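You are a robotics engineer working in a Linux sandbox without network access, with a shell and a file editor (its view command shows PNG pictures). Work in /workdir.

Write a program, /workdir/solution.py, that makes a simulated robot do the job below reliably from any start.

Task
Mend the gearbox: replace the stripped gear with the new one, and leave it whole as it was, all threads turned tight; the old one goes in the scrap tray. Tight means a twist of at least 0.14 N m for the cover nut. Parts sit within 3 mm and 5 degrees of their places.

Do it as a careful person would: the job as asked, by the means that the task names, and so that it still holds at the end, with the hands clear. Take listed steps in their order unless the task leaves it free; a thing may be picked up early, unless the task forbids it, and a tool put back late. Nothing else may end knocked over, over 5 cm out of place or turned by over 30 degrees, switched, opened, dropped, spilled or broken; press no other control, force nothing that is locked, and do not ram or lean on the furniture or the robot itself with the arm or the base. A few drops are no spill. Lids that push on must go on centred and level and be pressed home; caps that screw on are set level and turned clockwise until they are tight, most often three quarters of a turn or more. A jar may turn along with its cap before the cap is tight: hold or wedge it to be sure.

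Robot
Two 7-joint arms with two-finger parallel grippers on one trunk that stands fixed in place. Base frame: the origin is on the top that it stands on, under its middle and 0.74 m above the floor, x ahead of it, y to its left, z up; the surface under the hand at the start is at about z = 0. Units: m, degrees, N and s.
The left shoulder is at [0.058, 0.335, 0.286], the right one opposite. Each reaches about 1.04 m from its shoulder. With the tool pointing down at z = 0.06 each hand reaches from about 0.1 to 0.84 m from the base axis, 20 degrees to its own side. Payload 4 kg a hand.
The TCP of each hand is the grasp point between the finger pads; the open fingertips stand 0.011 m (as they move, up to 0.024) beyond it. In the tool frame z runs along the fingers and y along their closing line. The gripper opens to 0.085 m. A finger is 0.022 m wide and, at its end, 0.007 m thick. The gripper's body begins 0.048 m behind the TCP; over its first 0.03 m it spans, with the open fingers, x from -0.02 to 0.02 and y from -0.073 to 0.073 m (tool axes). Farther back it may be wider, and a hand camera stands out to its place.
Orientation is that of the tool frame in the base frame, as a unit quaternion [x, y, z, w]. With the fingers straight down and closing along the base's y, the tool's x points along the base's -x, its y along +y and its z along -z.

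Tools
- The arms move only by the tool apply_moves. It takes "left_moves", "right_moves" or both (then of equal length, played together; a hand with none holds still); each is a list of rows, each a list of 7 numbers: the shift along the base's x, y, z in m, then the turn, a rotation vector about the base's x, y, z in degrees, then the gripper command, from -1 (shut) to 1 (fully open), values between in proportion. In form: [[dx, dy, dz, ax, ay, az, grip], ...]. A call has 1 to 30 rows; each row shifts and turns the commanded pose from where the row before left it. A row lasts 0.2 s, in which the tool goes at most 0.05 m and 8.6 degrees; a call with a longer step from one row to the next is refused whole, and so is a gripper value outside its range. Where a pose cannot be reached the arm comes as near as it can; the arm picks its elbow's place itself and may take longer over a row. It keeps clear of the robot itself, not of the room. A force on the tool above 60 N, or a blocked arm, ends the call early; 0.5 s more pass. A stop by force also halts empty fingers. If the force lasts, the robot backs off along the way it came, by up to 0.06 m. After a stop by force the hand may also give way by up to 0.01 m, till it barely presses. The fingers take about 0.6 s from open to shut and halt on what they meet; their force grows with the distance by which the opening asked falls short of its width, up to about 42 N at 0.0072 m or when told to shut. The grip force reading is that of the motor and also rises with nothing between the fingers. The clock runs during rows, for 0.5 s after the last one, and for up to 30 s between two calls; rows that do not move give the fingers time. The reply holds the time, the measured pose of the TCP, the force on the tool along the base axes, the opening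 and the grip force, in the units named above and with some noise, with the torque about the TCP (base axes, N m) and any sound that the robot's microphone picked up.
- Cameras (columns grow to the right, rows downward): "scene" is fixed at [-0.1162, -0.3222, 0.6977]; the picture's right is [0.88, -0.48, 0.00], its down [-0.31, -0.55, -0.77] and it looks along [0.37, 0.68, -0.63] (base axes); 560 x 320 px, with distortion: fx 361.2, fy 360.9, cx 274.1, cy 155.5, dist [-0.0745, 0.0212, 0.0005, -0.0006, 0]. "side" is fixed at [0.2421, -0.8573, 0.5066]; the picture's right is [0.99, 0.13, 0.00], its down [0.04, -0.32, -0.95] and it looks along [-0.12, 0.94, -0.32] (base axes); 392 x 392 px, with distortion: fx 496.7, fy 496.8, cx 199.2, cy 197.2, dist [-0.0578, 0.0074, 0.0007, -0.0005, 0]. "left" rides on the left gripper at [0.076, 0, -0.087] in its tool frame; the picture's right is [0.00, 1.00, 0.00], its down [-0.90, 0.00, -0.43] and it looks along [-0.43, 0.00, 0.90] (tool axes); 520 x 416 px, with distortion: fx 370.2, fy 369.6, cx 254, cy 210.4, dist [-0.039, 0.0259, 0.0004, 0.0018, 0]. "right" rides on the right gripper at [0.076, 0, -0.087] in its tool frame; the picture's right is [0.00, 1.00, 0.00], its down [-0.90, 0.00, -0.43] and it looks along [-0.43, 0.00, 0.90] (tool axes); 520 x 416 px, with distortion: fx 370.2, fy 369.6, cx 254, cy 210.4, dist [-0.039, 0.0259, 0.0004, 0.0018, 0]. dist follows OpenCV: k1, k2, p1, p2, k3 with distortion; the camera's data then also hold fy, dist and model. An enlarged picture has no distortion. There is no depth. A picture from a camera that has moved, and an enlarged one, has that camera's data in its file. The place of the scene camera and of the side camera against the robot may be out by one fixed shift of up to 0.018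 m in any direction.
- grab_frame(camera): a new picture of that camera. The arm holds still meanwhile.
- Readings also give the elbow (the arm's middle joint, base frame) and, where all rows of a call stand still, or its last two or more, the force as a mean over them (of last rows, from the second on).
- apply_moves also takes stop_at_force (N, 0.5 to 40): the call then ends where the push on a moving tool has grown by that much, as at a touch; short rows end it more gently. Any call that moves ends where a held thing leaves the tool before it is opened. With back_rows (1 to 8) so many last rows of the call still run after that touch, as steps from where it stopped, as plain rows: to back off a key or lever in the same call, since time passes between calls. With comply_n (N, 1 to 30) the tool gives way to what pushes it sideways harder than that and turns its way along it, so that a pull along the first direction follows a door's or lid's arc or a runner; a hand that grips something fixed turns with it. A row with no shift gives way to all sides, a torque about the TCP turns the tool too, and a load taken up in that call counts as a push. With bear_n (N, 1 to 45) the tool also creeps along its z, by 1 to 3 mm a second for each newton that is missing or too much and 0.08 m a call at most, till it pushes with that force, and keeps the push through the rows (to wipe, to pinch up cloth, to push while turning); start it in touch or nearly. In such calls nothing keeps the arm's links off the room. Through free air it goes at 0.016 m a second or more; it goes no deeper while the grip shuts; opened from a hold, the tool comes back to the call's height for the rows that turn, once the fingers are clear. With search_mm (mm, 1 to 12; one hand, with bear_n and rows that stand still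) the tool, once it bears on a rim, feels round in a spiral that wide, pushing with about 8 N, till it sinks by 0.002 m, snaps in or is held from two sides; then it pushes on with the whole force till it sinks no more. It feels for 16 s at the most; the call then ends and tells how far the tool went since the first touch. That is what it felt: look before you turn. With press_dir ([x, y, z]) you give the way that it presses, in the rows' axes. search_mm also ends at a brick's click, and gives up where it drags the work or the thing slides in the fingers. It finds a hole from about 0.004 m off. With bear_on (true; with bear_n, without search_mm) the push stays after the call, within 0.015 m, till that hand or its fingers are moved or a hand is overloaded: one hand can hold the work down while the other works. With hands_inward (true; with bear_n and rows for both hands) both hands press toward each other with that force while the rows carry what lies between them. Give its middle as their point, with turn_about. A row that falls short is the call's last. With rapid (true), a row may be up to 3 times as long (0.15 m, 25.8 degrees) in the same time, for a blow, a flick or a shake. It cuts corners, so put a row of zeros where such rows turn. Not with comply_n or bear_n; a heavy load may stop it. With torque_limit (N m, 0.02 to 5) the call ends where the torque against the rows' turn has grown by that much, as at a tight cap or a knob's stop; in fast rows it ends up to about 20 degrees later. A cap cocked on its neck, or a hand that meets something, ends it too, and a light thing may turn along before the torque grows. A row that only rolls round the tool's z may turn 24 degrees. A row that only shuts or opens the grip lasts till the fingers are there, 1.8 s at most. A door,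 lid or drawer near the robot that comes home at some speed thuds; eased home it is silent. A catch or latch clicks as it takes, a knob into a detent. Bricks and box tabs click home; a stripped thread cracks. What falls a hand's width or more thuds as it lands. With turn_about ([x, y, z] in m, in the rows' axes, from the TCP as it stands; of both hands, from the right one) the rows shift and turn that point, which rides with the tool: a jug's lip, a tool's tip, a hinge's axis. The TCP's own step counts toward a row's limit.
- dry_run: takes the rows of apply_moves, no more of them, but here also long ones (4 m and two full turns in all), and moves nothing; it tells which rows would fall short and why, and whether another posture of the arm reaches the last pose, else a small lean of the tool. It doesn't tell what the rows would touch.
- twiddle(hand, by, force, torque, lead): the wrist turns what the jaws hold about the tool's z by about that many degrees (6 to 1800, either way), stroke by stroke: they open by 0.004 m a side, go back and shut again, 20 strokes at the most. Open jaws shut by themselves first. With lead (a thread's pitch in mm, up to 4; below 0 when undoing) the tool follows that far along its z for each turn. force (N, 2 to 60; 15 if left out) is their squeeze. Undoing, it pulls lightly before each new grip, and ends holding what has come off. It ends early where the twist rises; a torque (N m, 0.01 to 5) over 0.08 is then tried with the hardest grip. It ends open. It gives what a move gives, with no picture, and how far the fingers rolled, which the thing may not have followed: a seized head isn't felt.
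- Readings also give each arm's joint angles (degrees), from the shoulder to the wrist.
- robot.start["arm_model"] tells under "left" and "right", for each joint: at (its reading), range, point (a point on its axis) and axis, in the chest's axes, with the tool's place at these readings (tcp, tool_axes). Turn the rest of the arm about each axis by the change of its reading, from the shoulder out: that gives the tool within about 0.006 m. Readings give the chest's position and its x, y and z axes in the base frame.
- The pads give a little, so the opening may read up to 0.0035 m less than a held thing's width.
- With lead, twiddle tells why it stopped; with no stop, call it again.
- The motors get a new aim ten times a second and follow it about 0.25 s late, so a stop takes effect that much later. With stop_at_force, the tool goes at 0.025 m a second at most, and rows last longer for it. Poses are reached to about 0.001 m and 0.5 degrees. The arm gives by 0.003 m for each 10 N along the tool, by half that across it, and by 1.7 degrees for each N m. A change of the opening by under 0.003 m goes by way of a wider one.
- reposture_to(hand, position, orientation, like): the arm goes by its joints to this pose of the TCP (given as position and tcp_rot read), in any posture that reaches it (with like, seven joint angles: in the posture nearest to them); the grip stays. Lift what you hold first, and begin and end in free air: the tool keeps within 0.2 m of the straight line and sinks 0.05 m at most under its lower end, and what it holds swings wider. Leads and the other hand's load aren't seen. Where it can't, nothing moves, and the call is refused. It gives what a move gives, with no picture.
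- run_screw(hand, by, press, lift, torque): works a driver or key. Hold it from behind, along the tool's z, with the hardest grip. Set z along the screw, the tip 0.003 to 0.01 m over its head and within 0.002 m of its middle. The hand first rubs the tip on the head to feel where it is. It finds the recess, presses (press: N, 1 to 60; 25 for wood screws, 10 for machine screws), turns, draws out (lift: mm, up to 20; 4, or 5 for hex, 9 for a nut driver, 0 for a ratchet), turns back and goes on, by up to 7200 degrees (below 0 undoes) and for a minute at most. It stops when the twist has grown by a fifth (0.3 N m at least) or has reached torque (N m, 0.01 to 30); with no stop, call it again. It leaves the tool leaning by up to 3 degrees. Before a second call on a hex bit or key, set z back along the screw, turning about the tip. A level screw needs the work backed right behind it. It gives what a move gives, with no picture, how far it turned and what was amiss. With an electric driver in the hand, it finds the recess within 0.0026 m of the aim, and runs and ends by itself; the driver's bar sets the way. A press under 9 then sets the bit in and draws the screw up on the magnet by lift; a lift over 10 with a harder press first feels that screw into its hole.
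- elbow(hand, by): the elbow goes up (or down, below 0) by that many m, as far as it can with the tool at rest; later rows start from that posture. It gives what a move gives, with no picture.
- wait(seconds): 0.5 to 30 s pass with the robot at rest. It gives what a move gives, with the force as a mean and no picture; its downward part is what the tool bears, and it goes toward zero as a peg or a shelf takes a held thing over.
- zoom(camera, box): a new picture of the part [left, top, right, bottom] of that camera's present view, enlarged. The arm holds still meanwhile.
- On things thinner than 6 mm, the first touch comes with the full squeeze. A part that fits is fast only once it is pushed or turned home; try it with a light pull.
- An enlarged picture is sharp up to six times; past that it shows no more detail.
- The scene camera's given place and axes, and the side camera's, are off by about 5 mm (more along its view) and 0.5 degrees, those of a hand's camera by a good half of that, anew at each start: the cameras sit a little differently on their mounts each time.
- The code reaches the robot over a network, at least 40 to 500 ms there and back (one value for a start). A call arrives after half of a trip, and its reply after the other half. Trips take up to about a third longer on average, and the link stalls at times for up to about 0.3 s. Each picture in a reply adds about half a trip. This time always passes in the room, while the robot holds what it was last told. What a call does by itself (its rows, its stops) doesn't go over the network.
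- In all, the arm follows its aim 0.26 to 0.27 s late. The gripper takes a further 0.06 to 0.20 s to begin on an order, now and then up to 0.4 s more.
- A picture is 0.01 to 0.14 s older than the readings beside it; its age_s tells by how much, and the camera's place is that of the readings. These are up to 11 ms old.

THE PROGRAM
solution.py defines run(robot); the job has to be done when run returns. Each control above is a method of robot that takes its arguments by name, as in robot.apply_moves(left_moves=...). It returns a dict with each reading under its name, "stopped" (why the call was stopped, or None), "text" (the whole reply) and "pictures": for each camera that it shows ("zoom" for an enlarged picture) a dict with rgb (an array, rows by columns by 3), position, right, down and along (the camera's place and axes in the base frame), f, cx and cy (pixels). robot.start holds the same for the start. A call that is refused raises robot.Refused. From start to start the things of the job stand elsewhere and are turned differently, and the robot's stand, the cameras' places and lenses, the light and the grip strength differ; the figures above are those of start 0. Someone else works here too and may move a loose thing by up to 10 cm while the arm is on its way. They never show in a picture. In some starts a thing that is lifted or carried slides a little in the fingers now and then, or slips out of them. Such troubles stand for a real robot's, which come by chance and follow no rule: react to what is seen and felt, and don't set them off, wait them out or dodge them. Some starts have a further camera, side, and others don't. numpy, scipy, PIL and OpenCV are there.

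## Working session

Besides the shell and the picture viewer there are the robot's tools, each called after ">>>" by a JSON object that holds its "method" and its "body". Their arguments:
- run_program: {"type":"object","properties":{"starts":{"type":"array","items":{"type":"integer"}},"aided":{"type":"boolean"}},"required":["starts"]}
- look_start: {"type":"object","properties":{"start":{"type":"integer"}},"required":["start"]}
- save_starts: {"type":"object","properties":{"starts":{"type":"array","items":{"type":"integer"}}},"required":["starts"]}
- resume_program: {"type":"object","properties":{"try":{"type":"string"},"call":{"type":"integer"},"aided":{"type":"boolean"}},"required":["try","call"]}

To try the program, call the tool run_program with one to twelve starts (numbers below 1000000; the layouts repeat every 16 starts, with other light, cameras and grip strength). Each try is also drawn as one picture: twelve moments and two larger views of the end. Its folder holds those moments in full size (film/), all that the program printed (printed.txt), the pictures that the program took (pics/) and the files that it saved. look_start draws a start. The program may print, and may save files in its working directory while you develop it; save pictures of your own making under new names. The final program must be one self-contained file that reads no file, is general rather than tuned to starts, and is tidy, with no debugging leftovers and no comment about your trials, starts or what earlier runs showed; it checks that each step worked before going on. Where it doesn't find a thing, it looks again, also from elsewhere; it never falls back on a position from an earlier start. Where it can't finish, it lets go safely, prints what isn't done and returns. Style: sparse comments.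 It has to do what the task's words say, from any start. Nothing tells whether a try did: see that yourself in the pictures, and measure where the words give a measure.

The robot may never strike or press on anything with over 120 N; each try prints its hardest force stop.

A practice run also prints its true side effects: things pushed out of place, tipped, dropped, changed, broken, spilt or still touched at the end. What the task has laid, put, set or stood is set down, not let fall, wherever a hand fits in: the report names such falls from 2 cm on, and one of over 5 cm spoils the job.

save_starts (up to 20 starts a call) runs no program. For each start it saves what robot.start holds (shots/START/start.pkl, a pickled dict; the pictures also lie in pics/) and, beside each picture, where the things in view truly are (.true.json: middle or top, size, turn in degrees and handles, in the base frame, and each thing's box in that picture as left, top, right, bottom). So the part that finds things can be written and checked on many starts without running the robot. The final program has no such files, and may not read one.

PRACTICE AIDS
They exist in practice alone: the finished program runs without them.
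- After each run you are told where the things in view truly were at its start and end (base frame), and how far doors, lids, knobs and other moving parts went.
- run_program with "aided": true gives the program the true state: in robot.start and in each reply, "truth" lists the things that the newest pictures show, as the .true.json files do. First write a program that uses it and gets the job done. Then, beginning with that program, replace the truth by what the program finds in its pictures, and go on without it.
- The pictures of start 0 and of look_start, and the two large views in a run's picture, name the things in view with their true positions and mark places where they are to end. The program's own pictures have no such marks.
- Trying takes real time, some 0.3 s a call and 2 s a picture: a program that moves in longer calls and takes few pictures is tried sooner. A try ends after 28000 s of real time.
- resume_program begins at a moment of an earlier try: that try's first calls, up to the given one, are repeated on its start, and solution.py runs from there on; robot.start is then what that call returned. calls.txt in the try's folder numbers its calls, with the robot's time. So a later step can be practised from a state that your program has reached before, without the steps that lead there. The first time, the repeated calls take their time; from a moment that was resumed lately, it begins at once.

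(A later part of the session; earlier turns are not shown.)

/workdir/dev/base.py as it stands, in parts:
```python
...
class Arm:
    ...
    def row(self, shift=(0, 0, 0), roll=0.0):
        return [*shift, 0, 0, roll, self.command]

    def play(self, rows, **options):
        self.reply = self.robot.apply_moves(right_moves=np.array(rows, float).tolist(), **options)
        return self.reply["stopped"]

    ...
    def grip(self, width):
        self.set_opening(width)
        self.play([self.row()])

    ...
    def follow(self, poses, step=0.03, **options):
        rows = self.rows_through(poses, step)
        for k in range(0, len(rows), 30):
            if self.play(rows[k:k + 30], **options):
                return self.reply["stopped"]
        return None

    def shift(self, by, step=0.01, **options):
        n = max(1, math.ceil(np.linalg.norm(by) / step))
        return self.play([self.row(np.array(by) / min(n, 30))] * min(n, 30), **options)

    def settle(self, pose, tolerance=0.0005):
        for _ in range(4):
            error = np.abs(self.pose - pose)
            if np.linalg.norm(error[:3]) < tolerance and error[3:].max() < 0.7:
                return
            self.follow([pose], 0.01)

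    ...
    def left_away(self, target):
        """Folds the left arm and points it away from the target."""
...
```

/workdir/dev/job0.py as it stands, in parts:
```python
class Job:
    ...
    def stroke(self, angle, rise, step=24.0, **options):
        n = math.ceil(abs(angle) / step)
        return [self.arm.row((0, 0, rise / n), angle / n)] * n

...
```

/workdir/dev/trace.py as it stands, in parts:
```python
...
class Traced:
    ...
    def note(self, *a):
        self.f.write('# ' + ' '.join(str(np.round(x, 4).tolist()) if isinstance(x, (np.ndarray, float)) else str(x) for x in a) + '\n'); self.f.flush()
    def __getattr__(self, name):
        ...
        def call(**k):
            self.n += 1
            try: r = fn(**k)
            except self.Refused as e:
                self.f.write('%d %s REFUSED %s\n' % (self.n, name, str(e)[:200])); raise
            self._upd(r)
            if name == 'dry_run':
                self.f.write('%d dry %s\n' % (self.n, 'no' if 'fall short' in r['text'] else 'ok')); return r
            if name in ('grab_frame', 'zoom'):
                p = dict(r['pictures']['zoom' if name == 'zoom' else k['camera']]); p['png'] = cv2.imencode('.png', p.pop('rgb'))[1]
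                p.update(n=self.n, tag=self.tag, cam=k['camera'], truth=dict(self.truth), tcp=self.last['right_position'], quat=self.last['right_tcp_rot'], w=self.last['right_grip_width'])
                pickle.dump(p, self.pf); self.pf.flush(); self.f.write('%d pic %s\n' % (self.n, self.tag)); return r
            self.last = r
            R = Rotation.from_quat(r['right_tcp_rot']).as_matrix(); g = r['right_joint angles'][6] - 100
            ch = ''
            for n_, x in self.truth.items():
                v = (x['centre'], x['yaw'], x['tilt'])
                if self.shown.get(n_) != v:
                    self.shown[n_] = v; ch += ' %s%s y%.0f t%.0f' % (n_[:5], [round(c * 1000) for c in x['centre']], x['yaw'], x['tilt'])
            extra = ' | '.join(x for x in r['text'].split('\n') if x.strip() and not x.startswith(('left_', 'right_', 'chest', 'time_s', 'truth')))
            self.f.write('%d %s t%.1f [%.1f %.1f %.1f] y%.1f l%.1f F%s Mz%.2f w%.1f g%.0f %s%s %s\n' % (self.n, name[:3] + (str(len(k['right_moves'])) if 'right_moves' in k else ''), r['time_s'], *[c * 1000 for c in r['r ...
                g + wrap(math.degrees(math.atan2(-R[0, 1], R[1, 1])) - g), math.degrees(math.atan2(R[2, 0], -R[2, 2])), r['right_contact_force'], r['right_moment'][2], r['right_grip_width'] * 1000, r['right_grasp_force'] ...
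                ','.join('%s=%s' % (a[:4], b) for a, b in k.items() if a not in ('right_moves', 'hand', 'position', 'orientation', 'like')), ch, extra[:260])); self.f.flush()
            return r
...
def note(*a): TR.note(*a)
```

```bash
cd /workdir && grep -v -e ' dry ' -e ' pic ' runs/020_start1/log.txt | cut -c1-210 | awk '/== undo/{f=1} f' | head -52; echo ...;  grep -v -e ' dry ' -e ' pic ' runs/020_start1/log.txt | cut -c1-250 | tail -62
```

```text
# == undo
19 app1 t34.0 [165.9 190.1 149.7] y-180.2 l20.0 F[0.0, 0.4, 0.5] Mz-0.02 w27.6 g0  right joints allow a turn about the tool's z of: [0.0, -300.0]
21 app8 t36.9 [160.3 226.7 113.5] y-210.1 l0.1 F[-0.1, 0.0, -0.4] Mz-0.01 w27.6 g0  right joints allow a turn about the tool's z of: [70.0, -140.0]
# span [-285, -75]
24 app10 t40.2 [159.9 228.9 115.7] y-285.1 l-0.2 F[-0.1, 0.2, 1.0] Mz-0.03 w27.6 g0  right joints allow a turn about the tool's z of: [0.0, -210.0]
25 app1 t41.3 [159.1 227.4 113.3] y-285.0 l-0.0 F[0.4, -0.4, -0.3] Mz-0.04 w27.6 g0  right joints allow a turn about the tool's z of: [0.0, -210.0]
26 app1 t42.3 [161.2 228.2 113.8] y-285.0 l-0.0 F[0.0, 0.0, 0.3] Mz0.02 w27.6 g0  right joints allow a turn about the tool's z of: [0.0, -210.0]
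27 app1 t43.3 [159.3 228.0 114.9] y-285.0 l-0.1 F[0.6, -0.2, 0.0] Mz-0.01 w27.6 g0  right joints allow a turn about the tool's z of: [0.0, -210.0]
28 app6 t45.3 [160.0 227.6 88.8] y-285.0 l0.4 F[1.0, -0.3, 0.8] Mz-0.03 w27.6 g0 stop=4 right joints allow a turn about the tool's z of: [0.0, -210.0]
29 app25 t51.3 [159.9 227.3 89.5] y-92.8 l0.3 F[-1.0, -2.7, 3.3] Mz-0.02 w19.9 g22  nut[160, 228, 70] y102 t0 right joints allow a turn about the tool's z of: [190.0, -20.0]
30 app10 t56.2 [160.0 228.2 88.0] y-285.2 l0.2 F[0.0, -0.5, -0.2] Mz0.03 w27.8 g0  strip[160, 197, 46] y-91 t0 right joints allow a turn about the tool's z of: [0.0, -210.0]
31 app1 t57.2 [159.3 228.3 88.3] y-285.0 l0.2 F[0.5, 0.0, -0.6] Mz0.03 w27.8 g0  right joints allow a turn about the tool's z of: [0.0, -210.0]
32 app1 t58.2 [160.2 227.7 88.4] y-285.0 l0.2 F[0.3, 0.2, -0.5] Mz0.02 w27.8 g0  right joints allow a turn about the tool's z of: [0.0, -210.0]
33 app9 t62.2 [159.8 227.3 89.6] y-92.5 l0.3 F[-3.4, 0.1, -0.7] Mz-0.03 w20.1 g22  nut[160, 227, 70] y-66 t0 right joints allow a turn about the tool's z of: [210.0, -20.0]
34 app10 t66.2 [161.3 226.4 89.1] y-285.0 l-0.1 F[-0.5, -0.2, -0.4] Mz0.03 w27.8 g0  right joints allow a turn about the tool's z of: [0.0, -210.0]
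35 app1 t67.2 [159.7 228.6 89.6] y-284.7 l-0.1 F[0.1, 1.1, -0.3] Mz0.01 w27.8 g0  right joints allow a turn about the tool's z of: [0.0, -210.0]
36 app9 t71.1 [159.9 226.8 90.1] y-92.8 l-0.4 F[-1.0, -6.7, -0.2] Mz0.02 w20.1 g21  nut[160, 228, 71] y125 t0 right joints allow a turn about the tool's z of: [210.0, -20.0]
37 app10 t76.3 [158.8 228.2 90.8] y-285.2 l0.0 F[-1.0, -0.7, -0.6] Mz0.02 w28.0 g0  nut[160, 228, 71] y126 t0 right joints allow a turn about the tool's z of: [0.0, -210.0]
38 app1 t77.3 [160.7 228.8 89.6] y-285.0 l0.1 F[-0.4, -0.4, -0.9] Mz0.02 w28.0 g0  right joints allow a turn about the tool's z of: [0.0, -210.0]
39 app1 t78.2 [159.9 227.8 89.4] y-285.0 l0.0 F[0.5, -0.6, 0.3] Mz0.01 w28.0 g0  right joints allow a turn about the tool's z of: [0.0, -210.0]
40 app9 t82.2 [159.9 227.2 90.5] y-92.4 l-0.2 F[-0.8, -1.7, -2.4] Mz0.05 w20.1 g22  nut[160, 228, 71] y-42 t0 right joints allow a turn about the tool's z of: [210.0, -20.0]
41 app10 t86.5 [158.7 228.4 90.7] y-285.0 l-0.1 F[-0.1, 0.2, -0.3] Mz-0.02 w27.9 g0  nut[160, 227, 71] y-42 t0 right joints allow a turn about the tool's z of: [0.0, -210.0]
42 app1 t87.6 [159.8 227.7 91.3] y-285.0 l-0.1 F[0.4, 0.3, -0.5] Mz0.00 w27.9 g0  right joints allow a turn about the tool's z of: [0.0, -210.0]
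43 app1 t88.7 [160.9 228.1 89.8] y-285.0 l0.3 F[0.4, -0.2, 0.8] Mz0.00 w27.9 g0  right joints allow a turn about the tool's z of: [10.0, -210.0]
44 app1 t89.7 [160.0 228.3 90.7] y-284.8 l-0.1 F[0.7, 0.0, 0.0] Mz0.00 w27.9 g0  right joints allow a turn about the tool's z of: [0.0, -210.0]
45 app9 t93.8 [160.0 226.8 91.2] y-92.5 l-0.3 F[-3.9, -2.4, -0.1] Mz-0.05 w20.0 g22  nut[160, 228, 72] y150 t0 right joints allow a turn about the tool's z of: [210.0, -20.0]
46 app10 t97.9 [160.4 227.5 90.1] y-285.2 l-0.3 F[-0.7, -0.4, 0.4] Mz0.00 w28.0 g0  right joints allow a turn about the tool's z of: [0.0, -210.0]
47 app1 t99.0 [160.7 228.6 91.9] y-284.5 l0.2 F[0.6, -0.1, 0.0] Mz0.03 w28.0 g0  right joints allow a turn about the tool's z of: [0.0, -210.0]
48 app1 t100.0 [159.1 227.8 90.8] y-285.1 l-0.1 F[-0.1, -0.1, 0.9] Mz0.01 w28.0 g0  right joints allow a turn about the tool's z of: [0.0, -210.0]
49 app1 t101.0 [160.2 228.7 91.4] y-285.2 l0.0 F[0.9, -0.7, -0.1] Mz0.00 w28.0 g0  right joints allow a turn about the tool's z of: [0.0, -210.0]
50 app1 t102.1 [160.0 227.3 90.1] y-284.7 l0.1 F[0.3, -0.2, -0.1] Mz-0.04 w28.0 g0  right joints allow a turn about the tool's z of: [0.0, -210.0]
51 app9 t106.0 [160.1 227.9 90.7] y-92.4 l-0.0 F[-1.9, 1.4, -1.5] Mz0.05 w20.0 g22  nut[160, 227, 72] y-18 t0 right joints allow a turn about the tool's z of: [210.0, -20.0]
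52 app10 t110.0 [160.8 227.4 91.6] y-285.3 l-0.0 F[-0.5, 0.0, -0.8] Mz-0.02 w27.6 g0  nut[160, 228, 72] y-18 t0 right joints allow a turn about the tool's z of: [0.0, -210.0]
53 app1 t111.0 [159.2 227.9 91.9] y-284.4 l0.1 F[-0.2, -0.8, 0.4] Mz-0.03 w27.6 g0  right joints allow a turn about the tool's z of: [0.0, -210.0]
54 app1 t112.1 [160.4 227.5 90.7] y-285.2 l0.1 F[0.1, 1.2, 0.2] Mz-0.01 w27.6 g0  right joints allow a turn about the tool's z of: [0.0, -210.0]
55 app1 t113.1 [159.4 228.1 91.9] y-285.2 l-0.1 F[-0.4, 0.3, -0.2] Mz-0.06 w27.6 g0  right joints allow a turn about the tool's z of: [0.0, -210.0]
56 app9 t116.9 [159.8 227.2 92.3] y-92.4 l-0.3 F[-0.9, -4.5, -1.7] Mz-0.02 w20.0 g21  nut[160, 228, 73] y173 t0 right joints allow a turn about the tool's z of: [210.0, -20.0]
57 app10 t121.7 [159.8 228.3 92.5] y-285.0 l0.0 F[0.0, -0.4, -0.3] Mz0.00 w28.0 g0  right joints allow a turn about the tool's z of: [0.0, -210.0]
58 app9 t125.5 [159.9 226.8 93.3] y-92.6 l-0.4 F[-2.0, -3.9, -0.5] Mz0.01 w20.0 g22  nut[160, 228, 73] y6 t0 right joints allow a turn about the tool's z of: [210.0, -20.0]
59 app10 t129.5 [160.0 228.7 93.6] y-285.2 l0.0 F[-0.2, 0.3, -1.1] Mz0.03 w27.8 g0  right joints allow a turn about the tool's z of: [0.0, -210.0]
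60 app1 t130.5 [160.0 228.4 92.2] y-284.9 l0.1 F[0.0, -0.4, -0.3] Mz0.01 w27.8 g0  right joints allow a turn about the tool's z of: [0.0, -210.0]
61 app9 t134.4 [160.0 226.9 92.2] y-92.4 l-0.3 F[-1.7, -3.2, -2.1] Mz0.06 w20.1 g22  nut[160, 228, 74] y-163 t0 right joints allow a turn about the tool's z of: [210.0, -20.0]
62 app10 t139.3 [159.6 228.1 94.2] y-285.0 l-0.4 F[-0.4, -0.3, -0.7] Mz0.02 w27.5 g0  nut[160, 227, 74] y-162 t0 right joints allow a turn about the tool's z of: [0.0, -210.0]
63 app1 t140.3 [159.5 227.4 92.8] y-284.7 l0.1 F[-0.7, -0.6, -0.1] Mz0.02 w27.5 g0  right joints allow a turn about the tool's z of: [0.0, -210.0]
64 app1 t141.3 [160.8 227.5 92.7] y-285.3 l0.1 F[0.6, 0.7, -0.7] Mz-0.02 w27.5 g0  right joints allow a turn about the tool's z of: [0.0, -210.0]
65 app1 t142.3 [160.3 227.9 93.7] y-284.7 l0.0 F[0.3, 0.2, 0.0] Mz0.00 w27.5 g0  right joints allow a turn about the tool's z of: [0.0, -210.0]
66 app9 t146.3 [160.0 227.1 94.2] y-92.6 l-0.2 F[-1.6, -5.2, 0.4] Mz-0.02 w20.3 g22  nut[160, 228, 74] y29 t0 right joints allow a turn about the tool's z of: [210.0, -20.0]
67 app5 t148.1 [160.0 227.1 94.2] y-92.3 l-0.4 F[-2.7, -3.5, -0.2] Mz0.01 w20.3 g22 stop=4 right joints allow a turn about the tool's z of: [210.0, -20.0] | stopped in row 5 (right hand): the force on the tool 
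68 app10 t153.1 [159.0 228.8 93.3] y-285.0 l-0.2 F[-0.2, 0.4, -0.4] Mz-0.01 w28.0 g0  right joints allow a turn about the tool's z of: [0.0, -210.0]
69 app1 t154.1 [160.2 228.5 93.7] y-284.8 l0.3 F[0.3, -0.7, -1.1] Mz0.02 w28.0 g0  right joints allow a turn about the tool's z of: [0.0, -210.0]
70 app9 t158.2 [160.0 226.5 94.7] y-92.5 l-0.1 F[-1.9, -2.8, 0.9] Mz-0.03 w19.9 g22  nut[160, 228, 75] y-139 t0 right joints allow a turn about the tool's z of: [210.0, -20.0]
71 app5 t160.0 [160.0 226.6 94.7] y-92.2 l-0.3 F[-2.1, -2.3, 0.0] Mz0.00 w19.9 g21 stop=4 right joints allow a turn about the tool's z of: [210.0, -20.0] | stopped in row 5 (right hand): the force on the tool c
...
303 app10 t480.9 [160.3 227.5 92.6] y-92.4 l-0.2 F[-0.2, -0.1, 0.2] Mz0.00 w28.2 g0  nut[160, 227, 73] y-170 t0 right joints allow a turn about the tool's z of: [210.0, -20.0]
304 app1 t482.4 [160.1 227.8 92.3] y-92.8 l-0.3 F[-1.5, 0.0, -0.3] Mz0.00 w20.1 g22  nut[160, 228, 73] y-170 t0 right joints allow a turn about the tool's z of: [210.0, -20.0]
305 app11 t486.3 [159.8 227.5 91.7] y-285.4 l-0.2 F[0.4, -3.0, 0.0] Mz-0.01 w20.1 g22  nut[160, 228, 73] y-2 t0 right joints allow a turn about the tool's z of: [0.0, -210.0]
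306 app11 t490.6 [160.6 227.8 92.5] y-92.3 l-0.1 F[0.0, -0.5, 0.0] Mz-0.02 w27.9 g0  right joints allow a turn about the tool's z of: [210.0, -20.0]
307 app1 t491.6 [160.5 228.1 91.8] y-93.1 l-0.0 F[0.5, 0.3, -0.6] Mz-0.01 w27.9 g0  right joints allow a turn about the tool's z of: [210.0, -20.0]
308 app1 t492.8 [160.2 228.0 91.8] y-93.1 l0.1 F[-0.2, -0.9, 0.3] Mz0.01 w19.9 g22  right joints allow a turn about the tool's z of: [210.0, -20.0]
309 app11 t496.9 [159.6 226.7 91.1] y-285.5 l-0.2 F[-0.3, -5.1, -0.3] Mz-0.01 w19.9 g22  nut[160, 228, 72] y166 t0 right joints allow a turn about the tool's z of: [0.0, -210.0]
310 app11 t501.9 [159.7 227.5 90.9] y-92.4 l-0.2 F[-0.4, -0.4, 0.3] Mz0.01 w27.7 g0  nut[160, 227, 72] y166 t0 right joints allow a turn about the tool's z of: [210.0, -20.0]
311 app1 t503.0 [160.1 228.9 92.3] y-93.4 l0.2 F[-0.4, 0.4, -0.7] Mz0.00 w27.7 g0  right joints allow a turn about the tool's z of: [210.0, -20.0]
312 app1 t504.0 [159.7 227.1 91.6] y-92.9 l-0.1 F[-0.3, 0.4, 0.2] Mz0.00 w27.7 g0  right joints allow a turn about the tool's z of: [210.0, -20.0]
313 app1 t505.0 [160.5 228.5 91.9] y-92.9 l-0.2 F[0.4, 0.5, 0.4] Mz0.00 w27.7 g0  right joints allow a turn about the tool's z of: [210.0, -20.0]
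314 app1 t506.2 [160.2 228.5 91.7] y-92.9 l-0.2 F[-0.3, 0.1, -0.1] Mz0.00 w19.8 g22  right joints allow a turn about the tool's z of: [210.0, -20.0]
315 app11 t510.1 [159.6 226.7 91.3] y-285.5 l-0.0 F[-1.3, -7.6, 3.3] Mz0.04 w19.8 g22  nut[160, 228, 72] y-27 t0 right joints allow a turn about the tool's z of: [0.0, -210.0]
316 app11 t515.0 [160.1 228.8 91.3] y-92.3 l-0.1 F[0.4, 1.2, -0.8] Mz0.01 w28.1 g0  nut[160, 228, 72] y-28 t0 right joints allow a turn about the tool's z of: [210.0, -20.0]
317 app1 t516.0 [160.7 227.2 90.7] y-93.0 l-0.2 F[0.9, 0.0, 0.2] Mz0.00 w28.1 g0  right joints allow a turn about the tool's z of: [210.0, -20.0]
318 app1 t517.0 [159.8 228.4 90.6] y-93.0 l0.2 F[-0.5, -0.1, 0.1] Mz0.00 w28.1 g0  right joints allow a turn about the tool's z of: [210.0, -20.0]
319 app1 t518.2 [159.9 228.5 90.8] y-93.1 l0.3 F[0.3, 0.1, 0.0] Mz-0.05 w19.8 g22  right joints allow a turn about the tool's z of: [210.0, -20.0]
320 app11 t522.1 [159.8 226.6 90.4] y-285.7 l0.4 F[0.4, -5.2, 0.9] Mz0.01 w19.8 g22  nut[160, 228, 71] y140 t0 right joints allow a turn about the tool's z of: [0.0, -210.0]
321 app11 t527.1 [160.0 228.4 90.2] y-92.3 l0.3 F[0.1, -0.3, -0.5] Mz-0.03 w28.0 g0  nut[160, 228, 71] y139 t0 right joints allow a turn about the tool's z of: [210.0, -20.0]
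322 app1 t528.0 [159.8 228.2 90.7] y-93.0 l-0.1 F[0.1, -0.3, 0.2] Mz-0.01 w28.0 g0  right joints allow a turn about the tool's z of: [210.0, -20.0]
323 app1 t529.3 [159.9 227.3 90.6] y-93.1 l-0.1 F[1.4, -1.1, 0.9] Mz-0.04 w20.2 g22  right joints allow a turn about the tool's z of: [210.0, -20.0]
324 app11 t533.2 [159.9 227.8 89.9] y-285.3 l-0.2 F[-0.1, -1.0, 0.2] Mz0.02 w20.2 g22  nut[160, 227, 71] y-52 t0 right joints allow a turn about the tool's z of: [0.0, -210.0]
325 app11 t537.4 [159.9 228.1 90.1] y-92.8 l-0.1 F[-0.3, 0.2, 0.5] Mz0.01 w27.8 g0  nut[160, 228, 71] y-52 t0 right joints allow a turn about the tool's z of: [210.0, -20.0]
326 app1 t538.6 [160.0 228.0 89.8] y-92.8 l-0.1 F[-0.3, -0.3, 0.3] Mz-0.06 w20.1 g22  right joints allow a turn about the tool's z of: [210.0, -20.0]
327 app11 t542.6 [160.0 227.3 89.5] y-285.2 l0.1 F[0.5, -3.6, 0.4] Mz0.01 w20.1 g22  nut[160, 228, 70] y116 t0 right joints allow a turn about the tool's z of: [0.0, -210.0]
328 app11 t547.2 [159.2 228.2 89.2] y-92.3 l-0.0 F[-0.1, 0.2, -0.1] Mz0.02 w28.0 g0  nut[160, 228, 70] y115 t0 right joints allow a turn about the tool's z of: [210.0, -20.0]
329 app1 t548.2 [160.5 227.9 89.3] y-93.3 l-0.0 F[-0.5, -0.3, -0.4] Mz0.00 w28.0 g0  right joints allow a turn about the tool's z of: [210.0, -20.0]
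330 app1 t549.4 [160.2 228.1 89.4] y-93.3 l-0.0 F[-0.8, 1.0, -0.6] Mz-0.02 w20.2 g22  nut[160, 227, 70] y115 t0 right joints allow a turn about the tool's z of: [210.0, -20.0]
331 app11 t553.4 [159.8 227.1 88.9] y-285.4 l0.1 F[0.7, -2.5, 0.9] Mz-0.01 w20.2 g22  nut[160, 228, 70] y-76 t0 right joints allow a turn about the tool's z of: [0.0, -210.0]
332 app11 t557.6 [161.5 227.3 89.1] y-93.0 l-0.1 F[0.8, -0.1, -0.1] Mz0.03 w27.8 g0  right joints allow a turn about the tool's z of: [210.0, -20.0]
333 app1 t558.6 [159.4 228.2 88.9] y-93.2 l-0.2 F[0.8, -0.4, 0.0] Mz0.00 w27.8 g0  right joints allow a turn about the tool's z of: [210.0, -20.0]
334 app1 t559.8 [160.0 227.1 88.4] y-92.9 l-0.1 F[2.5, -2.9, 0.1] Mz0.00 w20.1 g22  nut[160, 228, 70] y-77 t0 right joints allow a turn about the tool's z of: [210.0, -20.0]
335 app27 t566.0 [160.3 228.2 87.8] y-285.1 l0.0 F[3.1, -1.8, -0.5] Mz-0.02 w20.1 g22  nut[160, 228, 69] y91 t0 right joints allow a turn about the tool's z of: [10.0, -210.0]
336 app11 t570.5 [159.0 228.7 89.4] y-92.8 l-0.2 F[0.3, -0.4, -0.3] Mz-0.04 w28.0 g0  right joints allow a turn about the tool's z of: [210.0, -20.0]
337 app1 t571.5 [159.8 228.3 88.6] y-92.9 l-0.2 F[-0.6, -0.5, 0.0] Mz0.02 w28.0 g0  right joints allow a turn about the tool's z of: [210.0, -20.0]
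338 app1 t572.8 [160.0 228.2 88.3] y-92.9 l0.2 F[1.6, 0.0, 0.1] Mz0.00 w19.8 g22  nut[160, 227, 69] y91 t0 right joints allow a turn about the tool's z of: [210.0, -20.0]
339 app27 t579.0 [160.2 228.7 88.5] y-285.0 l0.1 F[2.4, -0.6, 0.0] Mz-0.03 w19.8 g22  nut[160, 228, 69] y32 t0 right joints allow a turn about the tool's z of: [10.0, -210.0]
340 app10 t583.5 [160.7 228.1 88.3] y-92.9 l0.2 F[-0.4, -1.0, 0.6] Mz-0.02 w28.0 g0  right joints allow a turn about the tool's z of: [210.0, -20.0]
341 app1 t584.7 [159.9 227.9 88.1] y-92.9 l0.2 F[-0.8, -0.7, 0.5] Mz0.08 w19.9 g22  right joints allow a turn about the tool's z of: [210.0, -20.0]
342 app27 t590.9 [159.7 227.0 86.9] y-285.0 l0.1 F[0.2, -2.6, -0.3] Mz0.02 w19.9 g22  nut[160, 228, 69] y31 t0 right joints allow a turn about the tool's z of: [10.0, -210.0]
343 app10 t595.5 [159.8 227.8 89.4] y-92.8 l0.3 F[-1.0, -0.5, -0.3] Mz0.01 w28.1 g0  right joints allow a turn about the tool's z of: [210.0, -20.0]
344 app1 t596.5 [159.4 228.2 88.8] y-93.0 l-0.2 F[0.5, -0.2, -0.5] Mz-0.01 w28.1 g0  right joints allow a turn about the tool's z of: [210.0, -20.0]
345 app1 t597.6 [159.6 227.8 87.5] y-93.0 l-0.3 F[0.2, -0.4, 0.0] Mz0.03 w28.1 g0  right joints allow a turn about the tool's z of: [210.0, -20.0]
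346 app1 t598.8 [160.9 228.2 89.2] y-93.0 l0.4 F[0.0, 0.0, -0.7] Mz0.02 w28.1 g0  right joints allow a turn about the tool's z of: [210.0, -20.0]
347 app1 t599.8 [159.4 227.6 87.8] y-93.1 l0.1 F[0.4, 0.1, -0.1] Mz-0.01 w28.1 g0  right joints allow a turn about the tool's z of: [210.0, -20.0]
348 app1 t601.0 [159.9 227.6 87.8] y-93.1 l0.1 F[1.7, 0.2, 0.9] Mz0.05 w20.0 g21  right joints allow a turn about the tool's z of: [210.0, -20.0]
349 app27 t607.1 [160.0 226.5 86.7] y-285.2 l0.1 F[-1.1, -1.7, 0.0] Mz0.01 w20.0 g22  nut[160, 228, 69] y30 t0 right joints allow a turn about the tool's z of: [10.0, -210.0]
350 app1 t608.5 [160.4 227.5 87.9] y-285.2 l0.1 F[0.7, -0.1, -0.1] Mz0.02 w27.6 g0  right joints allow a turn about the tool's z of: [10.0, -210.0]
351 app8 t611.0 [160.4 228.8 88.1] y-225.0 l-0.1 F[0.3, -0.8, -0.7] Mz0.00 w28.2 g0  right joints allow a turn about the tool's z of: [70.0, -150.0]
352 app1 t611.9 [159.6 228.1 87.6] y-225.2 l-0.1 F[0.3, -1.1, -0.1] Mz0.04 w28.2 g0  right joints allow a turn about the tool's z of: [70.0, -150.0]
353 app1 t613.0 [159.5 228.1 89.0] y-224.7 l0.3 F[0.5, -0.1, -0.4] Mz0.00 w28.2 g0  right joints allow a turn about the tool's z of: [70.0, -150.0]
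354 app1 t614.0 [160.3 227.7 87.8] y-225.2 l-0.1 F[0.4, 0.0, 1.0] Mz-0.03 w28.2 g0  right joints allow a turn about the tool's z of: [70.0, -150.0]
356 twi t629.2 [160.5 227.5 87.0] y-223.9 l0.0 F[0.3, 0.4, -0.6] Mz0.02 w30.7 g0 by=60,forc=40,torq=0.15 nut[160, 228, 69] y29 t0 fingers rolled: 60.0 | strokes: 2
357 app1 t630.8 [159.4 227.8 89.0] y-224.9 l-0.0 F[0.5, 0.4, 1.5] Mz-0.01 w27.7 g0  right joints allow a turn about the tool's z of: [70.0, -150.0]
358 app1 t631.8 [161.0 228.4 87.7] y-225.4 l-0.2 F[0.3, 0.0, -0.1] Mz0.02 w27.7 g0  right joints allow a turn about the tool's z of: [70.0, -150.0]
359 app1 t632.8 [160.0 227.4 87.8] y-224.9 l0.0 F[0.0, 0.3, 0.6] Mz0.03 w27.7 g0  right joints allow a turn about the tool's z of: [70.0, -150.0]
360 twi t648.2 [160.4 227.5 87.8] y-223.3 l-0.1 F[-0.7, -1.1, 0.6] Mz-0.02 w31.0 g0 by=60,forc=40,torq=0.2 nut[160, 228, 69] y28 t0 fingers rolled: 60.0 | strokes: 2
361 app1 t649.7 [159.9 228.1 89.0] y-225.1 l-0.1 F[0.1, 0.1, -0.7] Mz-0.01 w27.7 g0  right joints allow a turn about the tool's z of: [70.0, -150.0]
362 app1 t650.8 [159.8 228.0 88.9] y-225.1 l-0.1 F[0.7, -0.8, -0.3] Mz0.02 w27.7 g0  right joints allow a turn about the tool's z of: [70.0, -150.0]
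363 app3 t652.2 [160.2 228.5 119.8] y-225.1 l-0.1 F[0.9, 0.5, 0.9] Mz-0.01 w27.7 g0  right joints allow a turn about the tool's z of: [70.0, -150.0]
364 app6 t654.2 [164.1 189.3 129.9] y-269.8 l-0.0 F[0.3, 0.6, 1.2] Mz0.02 w27.7 g0  right joints allow a turn about the tool's z of: [30.0, -360.0]
366 app12 t657.9 [165.1 190.6 149.5] y-180.0 l19.8 F[-0.1, 0.0, -0.4] Mz0.01 w27.7 g0  right joints allow a turn about the tool's z of: [90.0, -310.0]
```

```bash
cd /workdir && sed -i "s/not x.startswith(('left_', 'right_', 'chest', 'time_s', 'truth'))/not x.startswith(('left_', 'right_', 'chest', 'time_s', 'truth', 'right joints', 'left joints'))/" dev/trace.py && cat > dev/e15.py <<'EOF'
def run(robot):
    j=Job(robot); a=j.arm; a.left_away(np.array([0.16,0.23])); a.grip(0.028)
    a.follow([[0.25,0.05,0.33,0,0],[0.19,0.12,0.2,0,0],[0.19,0.12,0.2,-150,0],[0.16,0.228,0.12,-150,0]])
    note('noise wait')
    for k in range(8): a.reply=robot.wait(seconds=0.5)
    note('noise still')
    for k in range(8): a.play([a.row()])
    note('noise updown')
    for k in range(8): a.shift([0,0,0.003*(-1)**k])
    P=np.array([0.16,0.228,0.0883,-150,0])
    def regrip():
        a.grip(0.028); a.follow([P]); a.settle(P,0.001); a.grip(0)
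    for lim in (0.05,0.08,0.1,0.12,0.14,0.16,0.2):
        note('limit',lim); regrip(); a.play(j.stroke(-30,0,1.0),torque_limit=lim)
    for sp in (4,12,24):
        note('speed',sp); regrip(); a.play(j.stroke(-96,0,sp))
    note('twiddle'); regrip(); a.reply=robot.twiddle(hand='right',by=30,force=40,torque=0.14)
    for lim in (0.05,0.08,0.1,0.12,0.14,0.2):
        note('undo limit',lim); regrip(); a.play(j.stroke(15,0,1.0),torque_limit=lim)
    a.grip(0.028); a.shift([0,0,0.04])
EOF
cat dev/base.py dev/sight_aided.py dev/job0.py dev/e15.py dev/trace.py > solution.py
```

```text
(no output)
```

>>> {"method": "run_program", "body": {"starts": [0,1], "aided": true}}

```text
start 0: the program ran to its end; ended at 142 s after 101 calls; force stops 0; side effects: none; picture: runs/021_start0/film.png
truly, at the start (base frame, m): new gear middle [0.262, 0.419, 0.024], turned -95.0 degrees; clutch spindle middle [0.16, 0.173, 0.057], turned -90.0 degrees; gear cover middle [0.16, 0.19, 0.058], turned -90.0 degrees; cover nut middle [0.16, 0.228, 0.069], turned -90.0 degrees; stripped gear middle [0.16, 0.197, 0.046], turned -90.0 degrees; scrap tray top [0.177, 0.039, 0.004], turned -106.0 degrees; gearbox leaflet middle [0.391, 0.153, 0.133], turned -89.0 degrees; scrap tray middle [0.177, 0.039, 0.013], turned -106.0 degrees; former cheek middle [0.213, -0.192, 0.02], turned -88.0 degrees; former cheek middle [0.125, -0.192, 0.02], turned -90.0 degrees; cheek rest middle [0.125, -0.192, 0.009], turned -90.0 degrees; gear block middle [0.17, 0.335, 0.009], turned -90.0 degrees; coil former leaflet middle [0.384, -0.36, 0.133], turned -90.0 degrees
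truly, at the end (base frame, m): new gear middle [0.262, 0.419, 0.024], turned -95.0 degrees; clutch spindle middle [0.16, 0.173, 0.057], turned -90.0 degrees; gear cover middle [0.16, 0.19, 0.058], turned -90.0 degrees; cover nut middle [0.16, 0.228, 0.069], turned -111.0 degrees; stripped gear middle [0.16, 0.197, 0.046], turned -87.0 degrees; scrap tray top [0.177, 0.039, 0.004], turned -106.0 degrees; gear block middle [0.17, 0.335, 0.009], turned -90.0 degrees; scrap tray middle [0.177, 0.039, 0.013], turned -106.0 degrees; gearbox leaflet middle [0.391, 0.153, 0.133], turned -89.0 degrees; former cheek middle [0.125, -0.192, 0.02], turned -90.0 degrees; former cheek middle [0.213, -0.192, 0.02], turned -88.0 degrees; cheek rest middle [0.125, -0.192, 0.009], turned -90.0 degrees
sim 142 s, real 146 s, 101 calls

start 1: the program ran to its end; ended at 204 s after 105 calls; force stops 0; side effects: none; picture: runs/021_start1/film.png
truly, at the start (base frame, m): new gear middle [0.239, 0.323, 0.024], turned 78.0 degrees; clutch spindle middle [0.16, 0.173, 0.057], turned -90.0 degrees; gear cover middle [0.16, 0.19, 0.058], turned -90.0 degrees; cover nut middle [0.16, 0.228, 0.069], turned -90.0 degrees; stripped gear middle [0.16, 0.197, 0.046], turned -90.0 degrees; scrap tray top [0.011, 0.18, 0.004], turned 171.0 degrees; gearbox leaflet middle [0.39, 0.182, 0.133], turned -89.0 degrees; gear block middle [0.17, 0.335, 0.009], turned -90.0 degrees; former cheek middle [0.213, -0.192, 0.02], turned -88.0 degrees
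truly, at the end (base frame, m): new gear middle [0.239, 0.323, 0.024], turned 78.0 degrees; clutch spindle middle [0.16, 0.173, 0.057], turned -90.0 degrees; gear cover middle [0.16, 0.19, 0.058], turned -90.0 degrees; cover nut middle [0.16, 0.228, 0.069], turned -102.0 degrees; stripped gear middle [0.16, 0.197, 0.046], turned -90.0 degrees; scrap tray top [0.011, 0.18, 0.004], turned 171.0 degrees; gear block middle [0.17, 0.335, 0.009], turned -90.0 degrees; scrap tray middle [0.011, 0.18, 0.013], turned 171.0 degrees; gearbox leaflet middle [0.39, 0.182, 0.133], turned -89.0 degrees; former cheek middle [0.213, -0.192, 0.02], turned -88.0 degrees; cheek rest middle [0.125, -0.192, 0.009], turned -90.0 degrees
sim 204 s, real 203 s, 105 calls
```

```bash
cd /workdir && sed -n '/noise wait/,/limit 0.05/p' runs/021_start1/log.txt | cut -c1-75; for s in 1 0; do echo == $s; sed -n '/# limit 0.05/,$p' runs/021_start$s/log.txt | grep -e '^#' -e torq -e 'app[0-9][0-9] ' -e 'app[48] ' | grep -v ' g0 *$' | cut -c1-290 | sed 's/ l-*[0-9.]* F/ F/; s/stopped in row/row/'; done
```

```text
# noise wait
6 wai t19.1 [158.8 227.0 119.0] y-150.0 l0.0 F[0.1, 0.8, 0.3] Mz-0.05 w27.6
7 wai t20.3 [158.8 227.0 118.9] y-150.0 l0.0 F[0.5, 0.7, 0.0] Mz0.01 w27.6 
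8 wai t21.6 [158.8 227.0 118.9] y-150.0 l0.0 F[-0.2, 0.2, -0.2] Mz-0.03 w27
9 wai t22.9 [158.8 227.0 118.9] y-150.0 l0.0 F[-0.5, -0.2, -0.2] Mz-0.02 w2
10 wai t24.2 [158.8 227.0 118.9] y-150.0 l0.0 F[0.3, 0.8, -0.6] Mz0.02 w27.
11 wai t25.4 [158.8 227.0 118.9] y-150.0 l0.0 F[-0.4, -0.2, 1.4] Mz0.00 w27
12 wai t26.7 [158.8 227.0 118.9] y-150.0 l0.0 F[-0.2, -0.4, -0.3] Mz0.02 w2
13 wai t28.0 [158.8 227.0 118.9] y-150.0 l0.0 F[0.5, -0.6, 0.0] Mz-0.01 w27
# noise still
14 app1 t29.1 [158.8 227.0 118.9] y-150.0 l0.0 F[0.2, 0.2, 0.6] Mz0.01 w27.
15 app1 t30.1 [158.8 227.0 118.9] y-150.0 l0.0 F[0.2, -0.4, 0.0] Mz0.01 w27
16 app1 t31.2 [158.8 227.0 118.9] y-150.0 l0.0 F[-0.2, -0.2, -0.1] Mz-0.01 
17 app1 t32.2 [158.8 227.0 118.9] y-150.0 l0.0 F[-0.7, -0.1, -0.2] Mz0.02 w
18 app1 t33.2 [158.8 227.0 118.9] y-150.0 l0.0 F[0.3, -1.1, 0.5] Mz-0.04 w2
19 app1 t34.2 [158.8 227.0 118.9] y-150.0 l0.0 F[0.3, -0.3, -0.6] Mz0.01 w2
20 app1 t35.2 [158.8 227.0 118.9] y-150.0 l0.0 F[0.1, -0.1, 0.3] Mz0.00 w27
21 app1 t36.2 [158.8 227.0 118.9] y-150.0 l0.0 F[-0.2, 0.2, 0.0] Mz0.00 w27
# noise updown
22 app1 t37.2 [158.9 227.0 121.9] y-150.0 l0.0 F[-0.9, 0.4, -0.8] Mz0.02 w2
23 app1 t38.1 [159.1 227.2 119.4] y-150.0 l0.0 F[-0.1, -0.7, -0.1] Mz-0.02 
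24 app1 t39.2 [158.9 227.4 122.3] y-150.0 l0.0 F[0.1, 0.8, -0.6] Mz0.00 w27
25 app1 t40.2 [159.6 228.3 118.7] y-150.0 l0.0 F[0.5, 0.0, -0.6] Mz0.03 w27
26 app1 t41.3 [159.5 228.4 121.2] y-150.0 l0.0 F[0.3, 0.3, -0.6] Mz0.02 w27
27 app1 t42.3 [160.6 227.6 118.9] y-150.0 l0.0 F[0.3, -0.1, 0.0] Mz-0.03 w2
28 app1 t43.3 [160.6 227.5 121.5] y-150.0 l0.0 F[-0.1, -0.2, -0.2] Mz0.03 w
29 app1 t44.3 [159.9 228.4 118.5] y-150.0 l0.0 F[-0.1, 0.4, -0.5] Mz0.04 w2
# limit 0.05
== 1
# limit 0.05
34 app30 t50.1 [159.8 227.2 87.8] y-150.3 F[0.1, -0.5, 0.3] Mz-0.04 w19.9 g22 torq=0.05 row 2 (right hand): the torque grew by the amount asked; the commanded pose is now the measured one
# limit 0.08
38 app30 t57.1 [160.2 227.5 87.9] y-155.6 F[1.1, -0.1, -0.2] Mz-0.01 w20.0 g22 torq=0.08 nut[160, 228, 69] y-93 t0 row 6 (right hand): the torque grew by the amount asked; the commanded pose is now the measured one
# limit 0.1
42 app30 t63.2 [160.4 227.8 88.6] y-155.2 F[0.5, -0.7, 0.5] Mz0.00 w20.0 g22 torq=0.1 nut[160, 228, 69] y-94 t0 row 6 (right hand): the torque grew by the amount asked; the commanded pose is now the measured one
# limit 0.12
48 app30 t73.0 [161.2 228.1 87.9] y-157.5 F[0.9, 0.3, 1.3] Mz-0.06 w20.2 g22 torq=0.12 nut[160, 228, 69] y-95 t0 row 9 (right hand): the torque grew by the amount asked; the commanded pose is now the measured one
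# limit 0.14
52 app30 t83.2 [159.9 227.7 88.4] y-163.7 F[0.5, -0.7, 0.3] Mz-0.06 w20.0 g22 torq=0.14 nut[160, 228, 69] y-97 t0 row 15 (right hand): the torque grew by the amount asked; the commanded pose is now the measured one
# limit 0.16
56 app30 t98.1 [159.8 227.6 88.5] y-177.1 F[0.8, 0.4, 0.7] Mz-0.05 w19.9 g22 torq=0.16 nut[160, 228, 69] y-99 t0 row 29 (right hand): the torque grew by the amount asked; the commanded pose is now the measured one
# limit 0.2
60 app30 t111.1 [160.5 227.8 88.5] y-179.7 F[1.3, -2.3, -0.6] Mz0.10 w20.0 g22 torq=0.2 nut[160, 228, 69] y-101 t0 
# speed 4
65 app24 t122.0 [159.9 227.9 88.2] y-245.8 F[-1.6, -0.1, 0.7] Mz0.07 w20.2 g21  nut[160, 228, 69] y-103 t0 
# speed 12
69 app8 t131.3 [159.9 228.1 87.5] y-245.8 F[-0.8, 2.4, -1.8] Mz-0.02 w19.9 g22  
# speed 24
73 app4 t140.4 [159.4 228.7 87.5] y-245.8 F[0.2, 0.4, -0.6] Mz0.11 w20.0 g22  
# twiddle
78 twi t161.3 [159.8 227.1 87.9] y-179.2 F[0.1, 0.2, -0.3] Mz0.01 w30.6 g0 by=30,forc=40,torq=0.14 nut[160, 228, 69] y-104 t0 strip[160, 197, 46] y-90 t0 fingers rolled: 30.0 | strokes: 2
# undo limit 0.05
82 app15 t166.8 [161.1 228.0 88.6] y-149.9 F[0.8, -0.8, 0.3] Mz0.12 w20.3 g22 torq=0.05 row 2 (right hand): the torque grew by the amount asked; the commanded pose is now the measured one
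# undo limit 0.08
86 app15 t171.6 [160.4 227.9 88.4] y-149.4 F[1.0, -0.9, 1.1] Mz0.14 w19.9 g21 torq=0.08 row 3 (right hand): the torque grew by the amount asked; the commanded pose is now the measured one
# undo limit 0.1
90 app15 t177.0 [160.3 227.6 88.7] y-148.8 F[0.1, -0.6, -0.8] Mz0.09 w20.0 g21 torq=0.1 row 3 (right hand): the torque grew by the amount asked; the commanded pose is now the measured one
# undo limit 0.12
94 app15 t182.0 [160.3 227.6 88.6] y-149.3 F[-0.7, 0.2, -0.1] Mz0.02 w20.0 g21 torq=0.12 row 3 (right hand): the torque grew by the amount asked; the commanded pose is now the measured one
# undo limit 0.14
98 app15 t191.2 [160.3 227.7 88.1] y-135.0 F[0.6, -3.5, 0.4] Mz-0.06 w20.1 g22 torq=0.14 nut[160, 228, 69] y-103 t0 
# undo limit 0.2
103 app15 t200.7 [159.8 227.1 87.6] y-135.0 F[-0.1, -0.4, -0.5] Mz-0.04 w19.8 g22 torq=0.2 nut[160, 228, 69] y-102 t0 
== 0
# limit 0.05
35 app30 t41.7 [159.6 227.5 88.6] y-150.0 F[0.8, 0.7, 0.5] Mz0.07 w19.9 g41 torq=0.05 row 3 (right hand): the torque grew by the amount asked; the commanded pose is now the measured one
# limit 0.08
39 app30 t46.6 [159.6 227.5 88.6] y-153.3 F[-1.3, -1.5, 0.5] Mz-0.07 w20.3 g42 torq=0.08 nut[160, 228, 69] y-93 t0 row 5 (right hand): the torque grew by the amount asked; the commanded pose is now the measured one
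# limit 0.1
43 app30 t52.1 [160.3 228.0 88.5] y-155.3 F[-0.5, -0.8, 0.4] Mz-0.04 w19.9 g42 torq=0.1 nut[160, 228, 69] y-98 t0 row 6 (right hand): the torque grew by the amount asked; the commanded pose is now the measured one
# limit 0.12
47 app30 t56.4 [159.7 227.5 88.1] y-150.7 F[-0.2, -1.7, 1.1] Mz-0.08 w20.0 g42 torq=0.12 nut[160, 228, 69] y-99 t0 row 3 (right hand): the torque grew by the amount asked; the commanded pose is now the measured one
# limit 0.14
51 app30 t60.5 [160.4 228.0 88.8] y-150.3 F[-0.1, -0.8, 0.4] Mz-0.10 w19.7 g41 torq=0.14 row 3 (right hand): the torque grew by the amount asked; the commanded pose is now the measured one
# limit 0.16
55 app30 t64.4 [160.7 228.0 88.4] y-150.7 F[1.7, 0.3, -0.4] Mz-0.08 w20.0 g42 torq=0.16 nut[160, 228, 69] y-100 t0 row 3 (right hand): the torque grew by the amount asked; the commanded pose is now the measured one
# limit 0.2
59 app30 t70.3 [160.0 227.7 88.3] y-154.2 F[-0.1, -0.9, -0.1] Mz0.10 w20.0 g42 torq=0.2 nut[160, 228, 69] y-103 t0 row 6 (right hand): the torque grew by the amount asked; the commanded pose is now the measured one
# speed 4
63 app24 t78.7 [159.8 227.8 88.1] y-245.6 F[-1.5, -0.3, 0.2] Mz0.23 w20.2 g41  nut[160, 228, 69] y-111 t0 
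# speed 12
67 app8 t86.0 [159.4 228.5 88.6] y-246.0 F[0.2, -0.8, -1.0] Mz0.20 w20.1 g42  nut[160, 228, 69] y-112 t0 
# speed 24
71 app4 t93.4 [159.6 228.4 88.4] y-245.8 F[-1.4, -1.3, 0.2] Mz0.19 w20.3 g42  nut[160, 228, 69] y-113 t0 
# twiddle
75 twi t110.0 [160.2 227.6 88.2] y-150.2 F[-0.4, 0.5, -1.4] Mz-0.01 w29.9 g0 by=30,forc=40,torq=0.14 fingers rolled: 0.0 | strokes: 2 | stopped: the twist at the wrist rose to the torque asked for
# undo limit 0.05
79 app15 t113.9 [159.9 227.6 88.3] y-149.8 F[0.5, -2.2, 0.5] Mz0.12 w20.1 g42 torq=0.05 row 2 (right hand): the torque grew by the amount asked; the commanded pose is now the measured one
# undo limit 0.08
83 app15 t117.9 [160.4 228.0 88.5] y-149.7 F[0.1, 0.3, -0.2] Mz0.12 w19.6 g42 torq=0.08 row 2 (right hand): the torque grew by the amount asked; the commanded pose is now the measured one
# undo limit 0.1
87 app15 t122.5 [160.4 227.9 88.4] y-149.5 F[0.7, -0.3, -0.9] Mz0.19 w20.3 g42 torq=0.1 row 3 (right hand): the torque grew by the amount asked; the commanded pose is now the measured one
# undo limit 0.12
91 app15 t126.3 [160.3 227.9 88.4] y-149.3 F[1.0, -0.1, 0.2] Mz0.17 w20.1 g41 torq=0.12 row 2 (right hand): the torque grew by the amount asked; the commanded pose is now the measured one
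# undo limit 0.14
95 app15 t130.2 [160.1 227.8 88.5] y-149.1 F[0.4, -0.6, -0.7] Mz0.15 w20.1 g42 torq=0.14 row 3 (right hand): the torque grew by the amount asked; the commanded pose is now the measured one
# undo limit 0.2
99 app15 t139.7 [160.2 228.0 88.5] y-135.5 F[-0.3, -0.2, -0.1] Mz0.07 w20.1 g42 torq=0.2 nut[160, 228, 69] y-111 t0 row 15 (right hand): the torque grew by the amount asked; the commanded pose is now the measured one
```

```bash
cd /workdir && cat > dev/e16.py <<'EOF'
def run(robot):
    j=Job(robot); a=j.arm; a.left_away(np.array([0.16,0.23])); a.grip(0.028)
    a.follow([[0.25,0.05,0.33,0,0],[0.19,0.12,0.2,0,0],[0.19,0.12,0.2,-150,0],[0.16,0.228,0.12,-150,0]])
    P=np.array([0.16,0.228,0.076+0.0243+0.002,-150,0])
    for w,f in ((0.014,15),(0.014,25),(0.014,35),(0.010,45),(0.014,45),(0.016,45)):
        note('press',w,f); a.grip(w); a.follow([P]); a.settle(P,0.0008)
        a.play([a.row()]*6,bear_n=f)
        a.play(j.stroke(-40,0,2.0),bear_n=f)
        a.shift([0,0,0.02])
    a.grip(0.028); a.shift([0,0,0.02])
EOF
cat dev/base.py dev/sight_aided.py dev/job0.py dev/e16.py dev/trace.py > solution.py
```

```text
(no output)
```

>>> {"method": "run_program", "body": {"starts": [1,2], "aided": true}}

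```text
start 1: the program ran to its end; ended at 93 s after 47 calls; force stops 0; side effects: none; picture: runs/022_start1/film.png
truly, at the start (base frame, m): new gear middle [0.239, 0.323, 0.024], turned 78.0 degrees; clutch spindle middle [0.16, 0.173, 0.057], turned -90.0 degrees; gear cover middle [0.16, 0.19, 0.058], turned -90.0 degrees; cover nut middle [0.16, 0.228, 0.069], turned -90.0 degrees; stripped gear middle [0.16, 0.197, 0.046], turned -90.0 degrees; scrap tray top [0.011, 0.18, 0.004], turned 171.0 degrees; gearbox leaflet middle [0.39, 0.182, 0.133], turned -89.0 degrees; gear block middle [0.17, 0.335, 0.009], turned -90.0 degrees; former cheek middle [0.213, -0.192, 0.02], turned -88.0 degrees
truly, at the end (base frame, m): new gear middle [0.239, 0.323, 0.024], turned 78.0 degrees; clutch spindle middle [0.16, 0.173, 0.057], turned -90.0 degrees; gear cover middle [0.16, 0.19, 0.058], turned -90.0 degrees; cover nut middle [0.16, 0.228, 0.069], turned -101.0 degrees; stripped gear middle [0.16, 0.197, 0.046], turned -90.0 degrees; scrap tray top [0.011, 0.18, 0.004], turned 171.0 degrees; gear block middle [0.17, 0.335, 0.009], turned -90.0 degrees; scrap tray middle [0.011, 0.18, 0.013], turned 171.0 degrees; gearbox leaflet middle [0.39, 0.182, 0.133], turned -89.0 degrees; former cheek middle [0.213, -0.192, 0.02], turned -88.0 degrees; cheek rest middle [0.125, -0.192, 0.009], turned -90.0 degrees
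sim 93 s, real 117 s, 47 calls

start 2: the program ran to its end; ended at 91 s after 45 calls; force stops 0; side effects: none; picture: runs/022_start2/film.png
truly, at the start (base frame, m): new gear middle [0.241, 0.186, 0.024], turned 70.0 degrees; clutch spindle middle [0.16, 0.173, 0.057], turned -90.0 degrees; gear cover middle [0.16, 0.19, 0.058], turned -90.0 degrees; cover nut middle [0.16, 0.228, 0.069], turned -90.0 degrees; stripped gear middle [0.16, 0.197, 0.046], turned -90.0 degrees; scrap tray top [0.044, 0.172, 0.004], turned -12.0 degrees; gearbox leaflet middle [0.391, 0.178, 0.133], turned -90.0 degrees; former cheek middle [0.213, -0.192, 0.02], turned -88.0 degrees; gear block middle [0.17, 0.335, 0.009], turned -90.0 degrees; former cheek middle [0.125, -0.192, 0.02], turned -90.0 degrees; scrap tray middle [0.044, 0.172, 0.013], turned -12.0 degrees; cheek rest middle [0.125, -0.192, 0.009], turned -90.0 degrees
truly, at the end (base frame, m): new gear middle [0.241, 0.186, 0.024], turned 70.0 degrees; clutch spindle middle [0.16, 0.173, 0.057], turned -90.0 degrees; gear cover middle [0.16, 0.19, 0.058], turned -90.0 degrees; cover nut middle [0.16, 0.228, 0.069], turned -100.0 degrees; stripped gear middle [0.16, 0.197, 0.046], turned -90.0 degrees; scrap tray top [0.044, 0.172, 0.004], turned -12.0 degrees; gear block middle [0.17, 0.335, 0.009], turned -90.0 degrees; scrap tray middle [0.044, 0.172, 0.013], turned -12.0 degrees; gearbox leaflet middle [0.391, 0.178, 0.133], turned -90.0 degrees; former cheek middle [0.125, -0.192, 0.02], turned -90.0 degrees; former cheek middle [0.213, -0.192, 0.02], turned -88.0 degrees; cheek rest middle [0.125, -0.192, 0.009], turned -90.0 degrees; former cheek middle [0.037, -0.192, 0.02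], turned -92.0 degrees
sim 90 s, real 110 s, 45 calls
```

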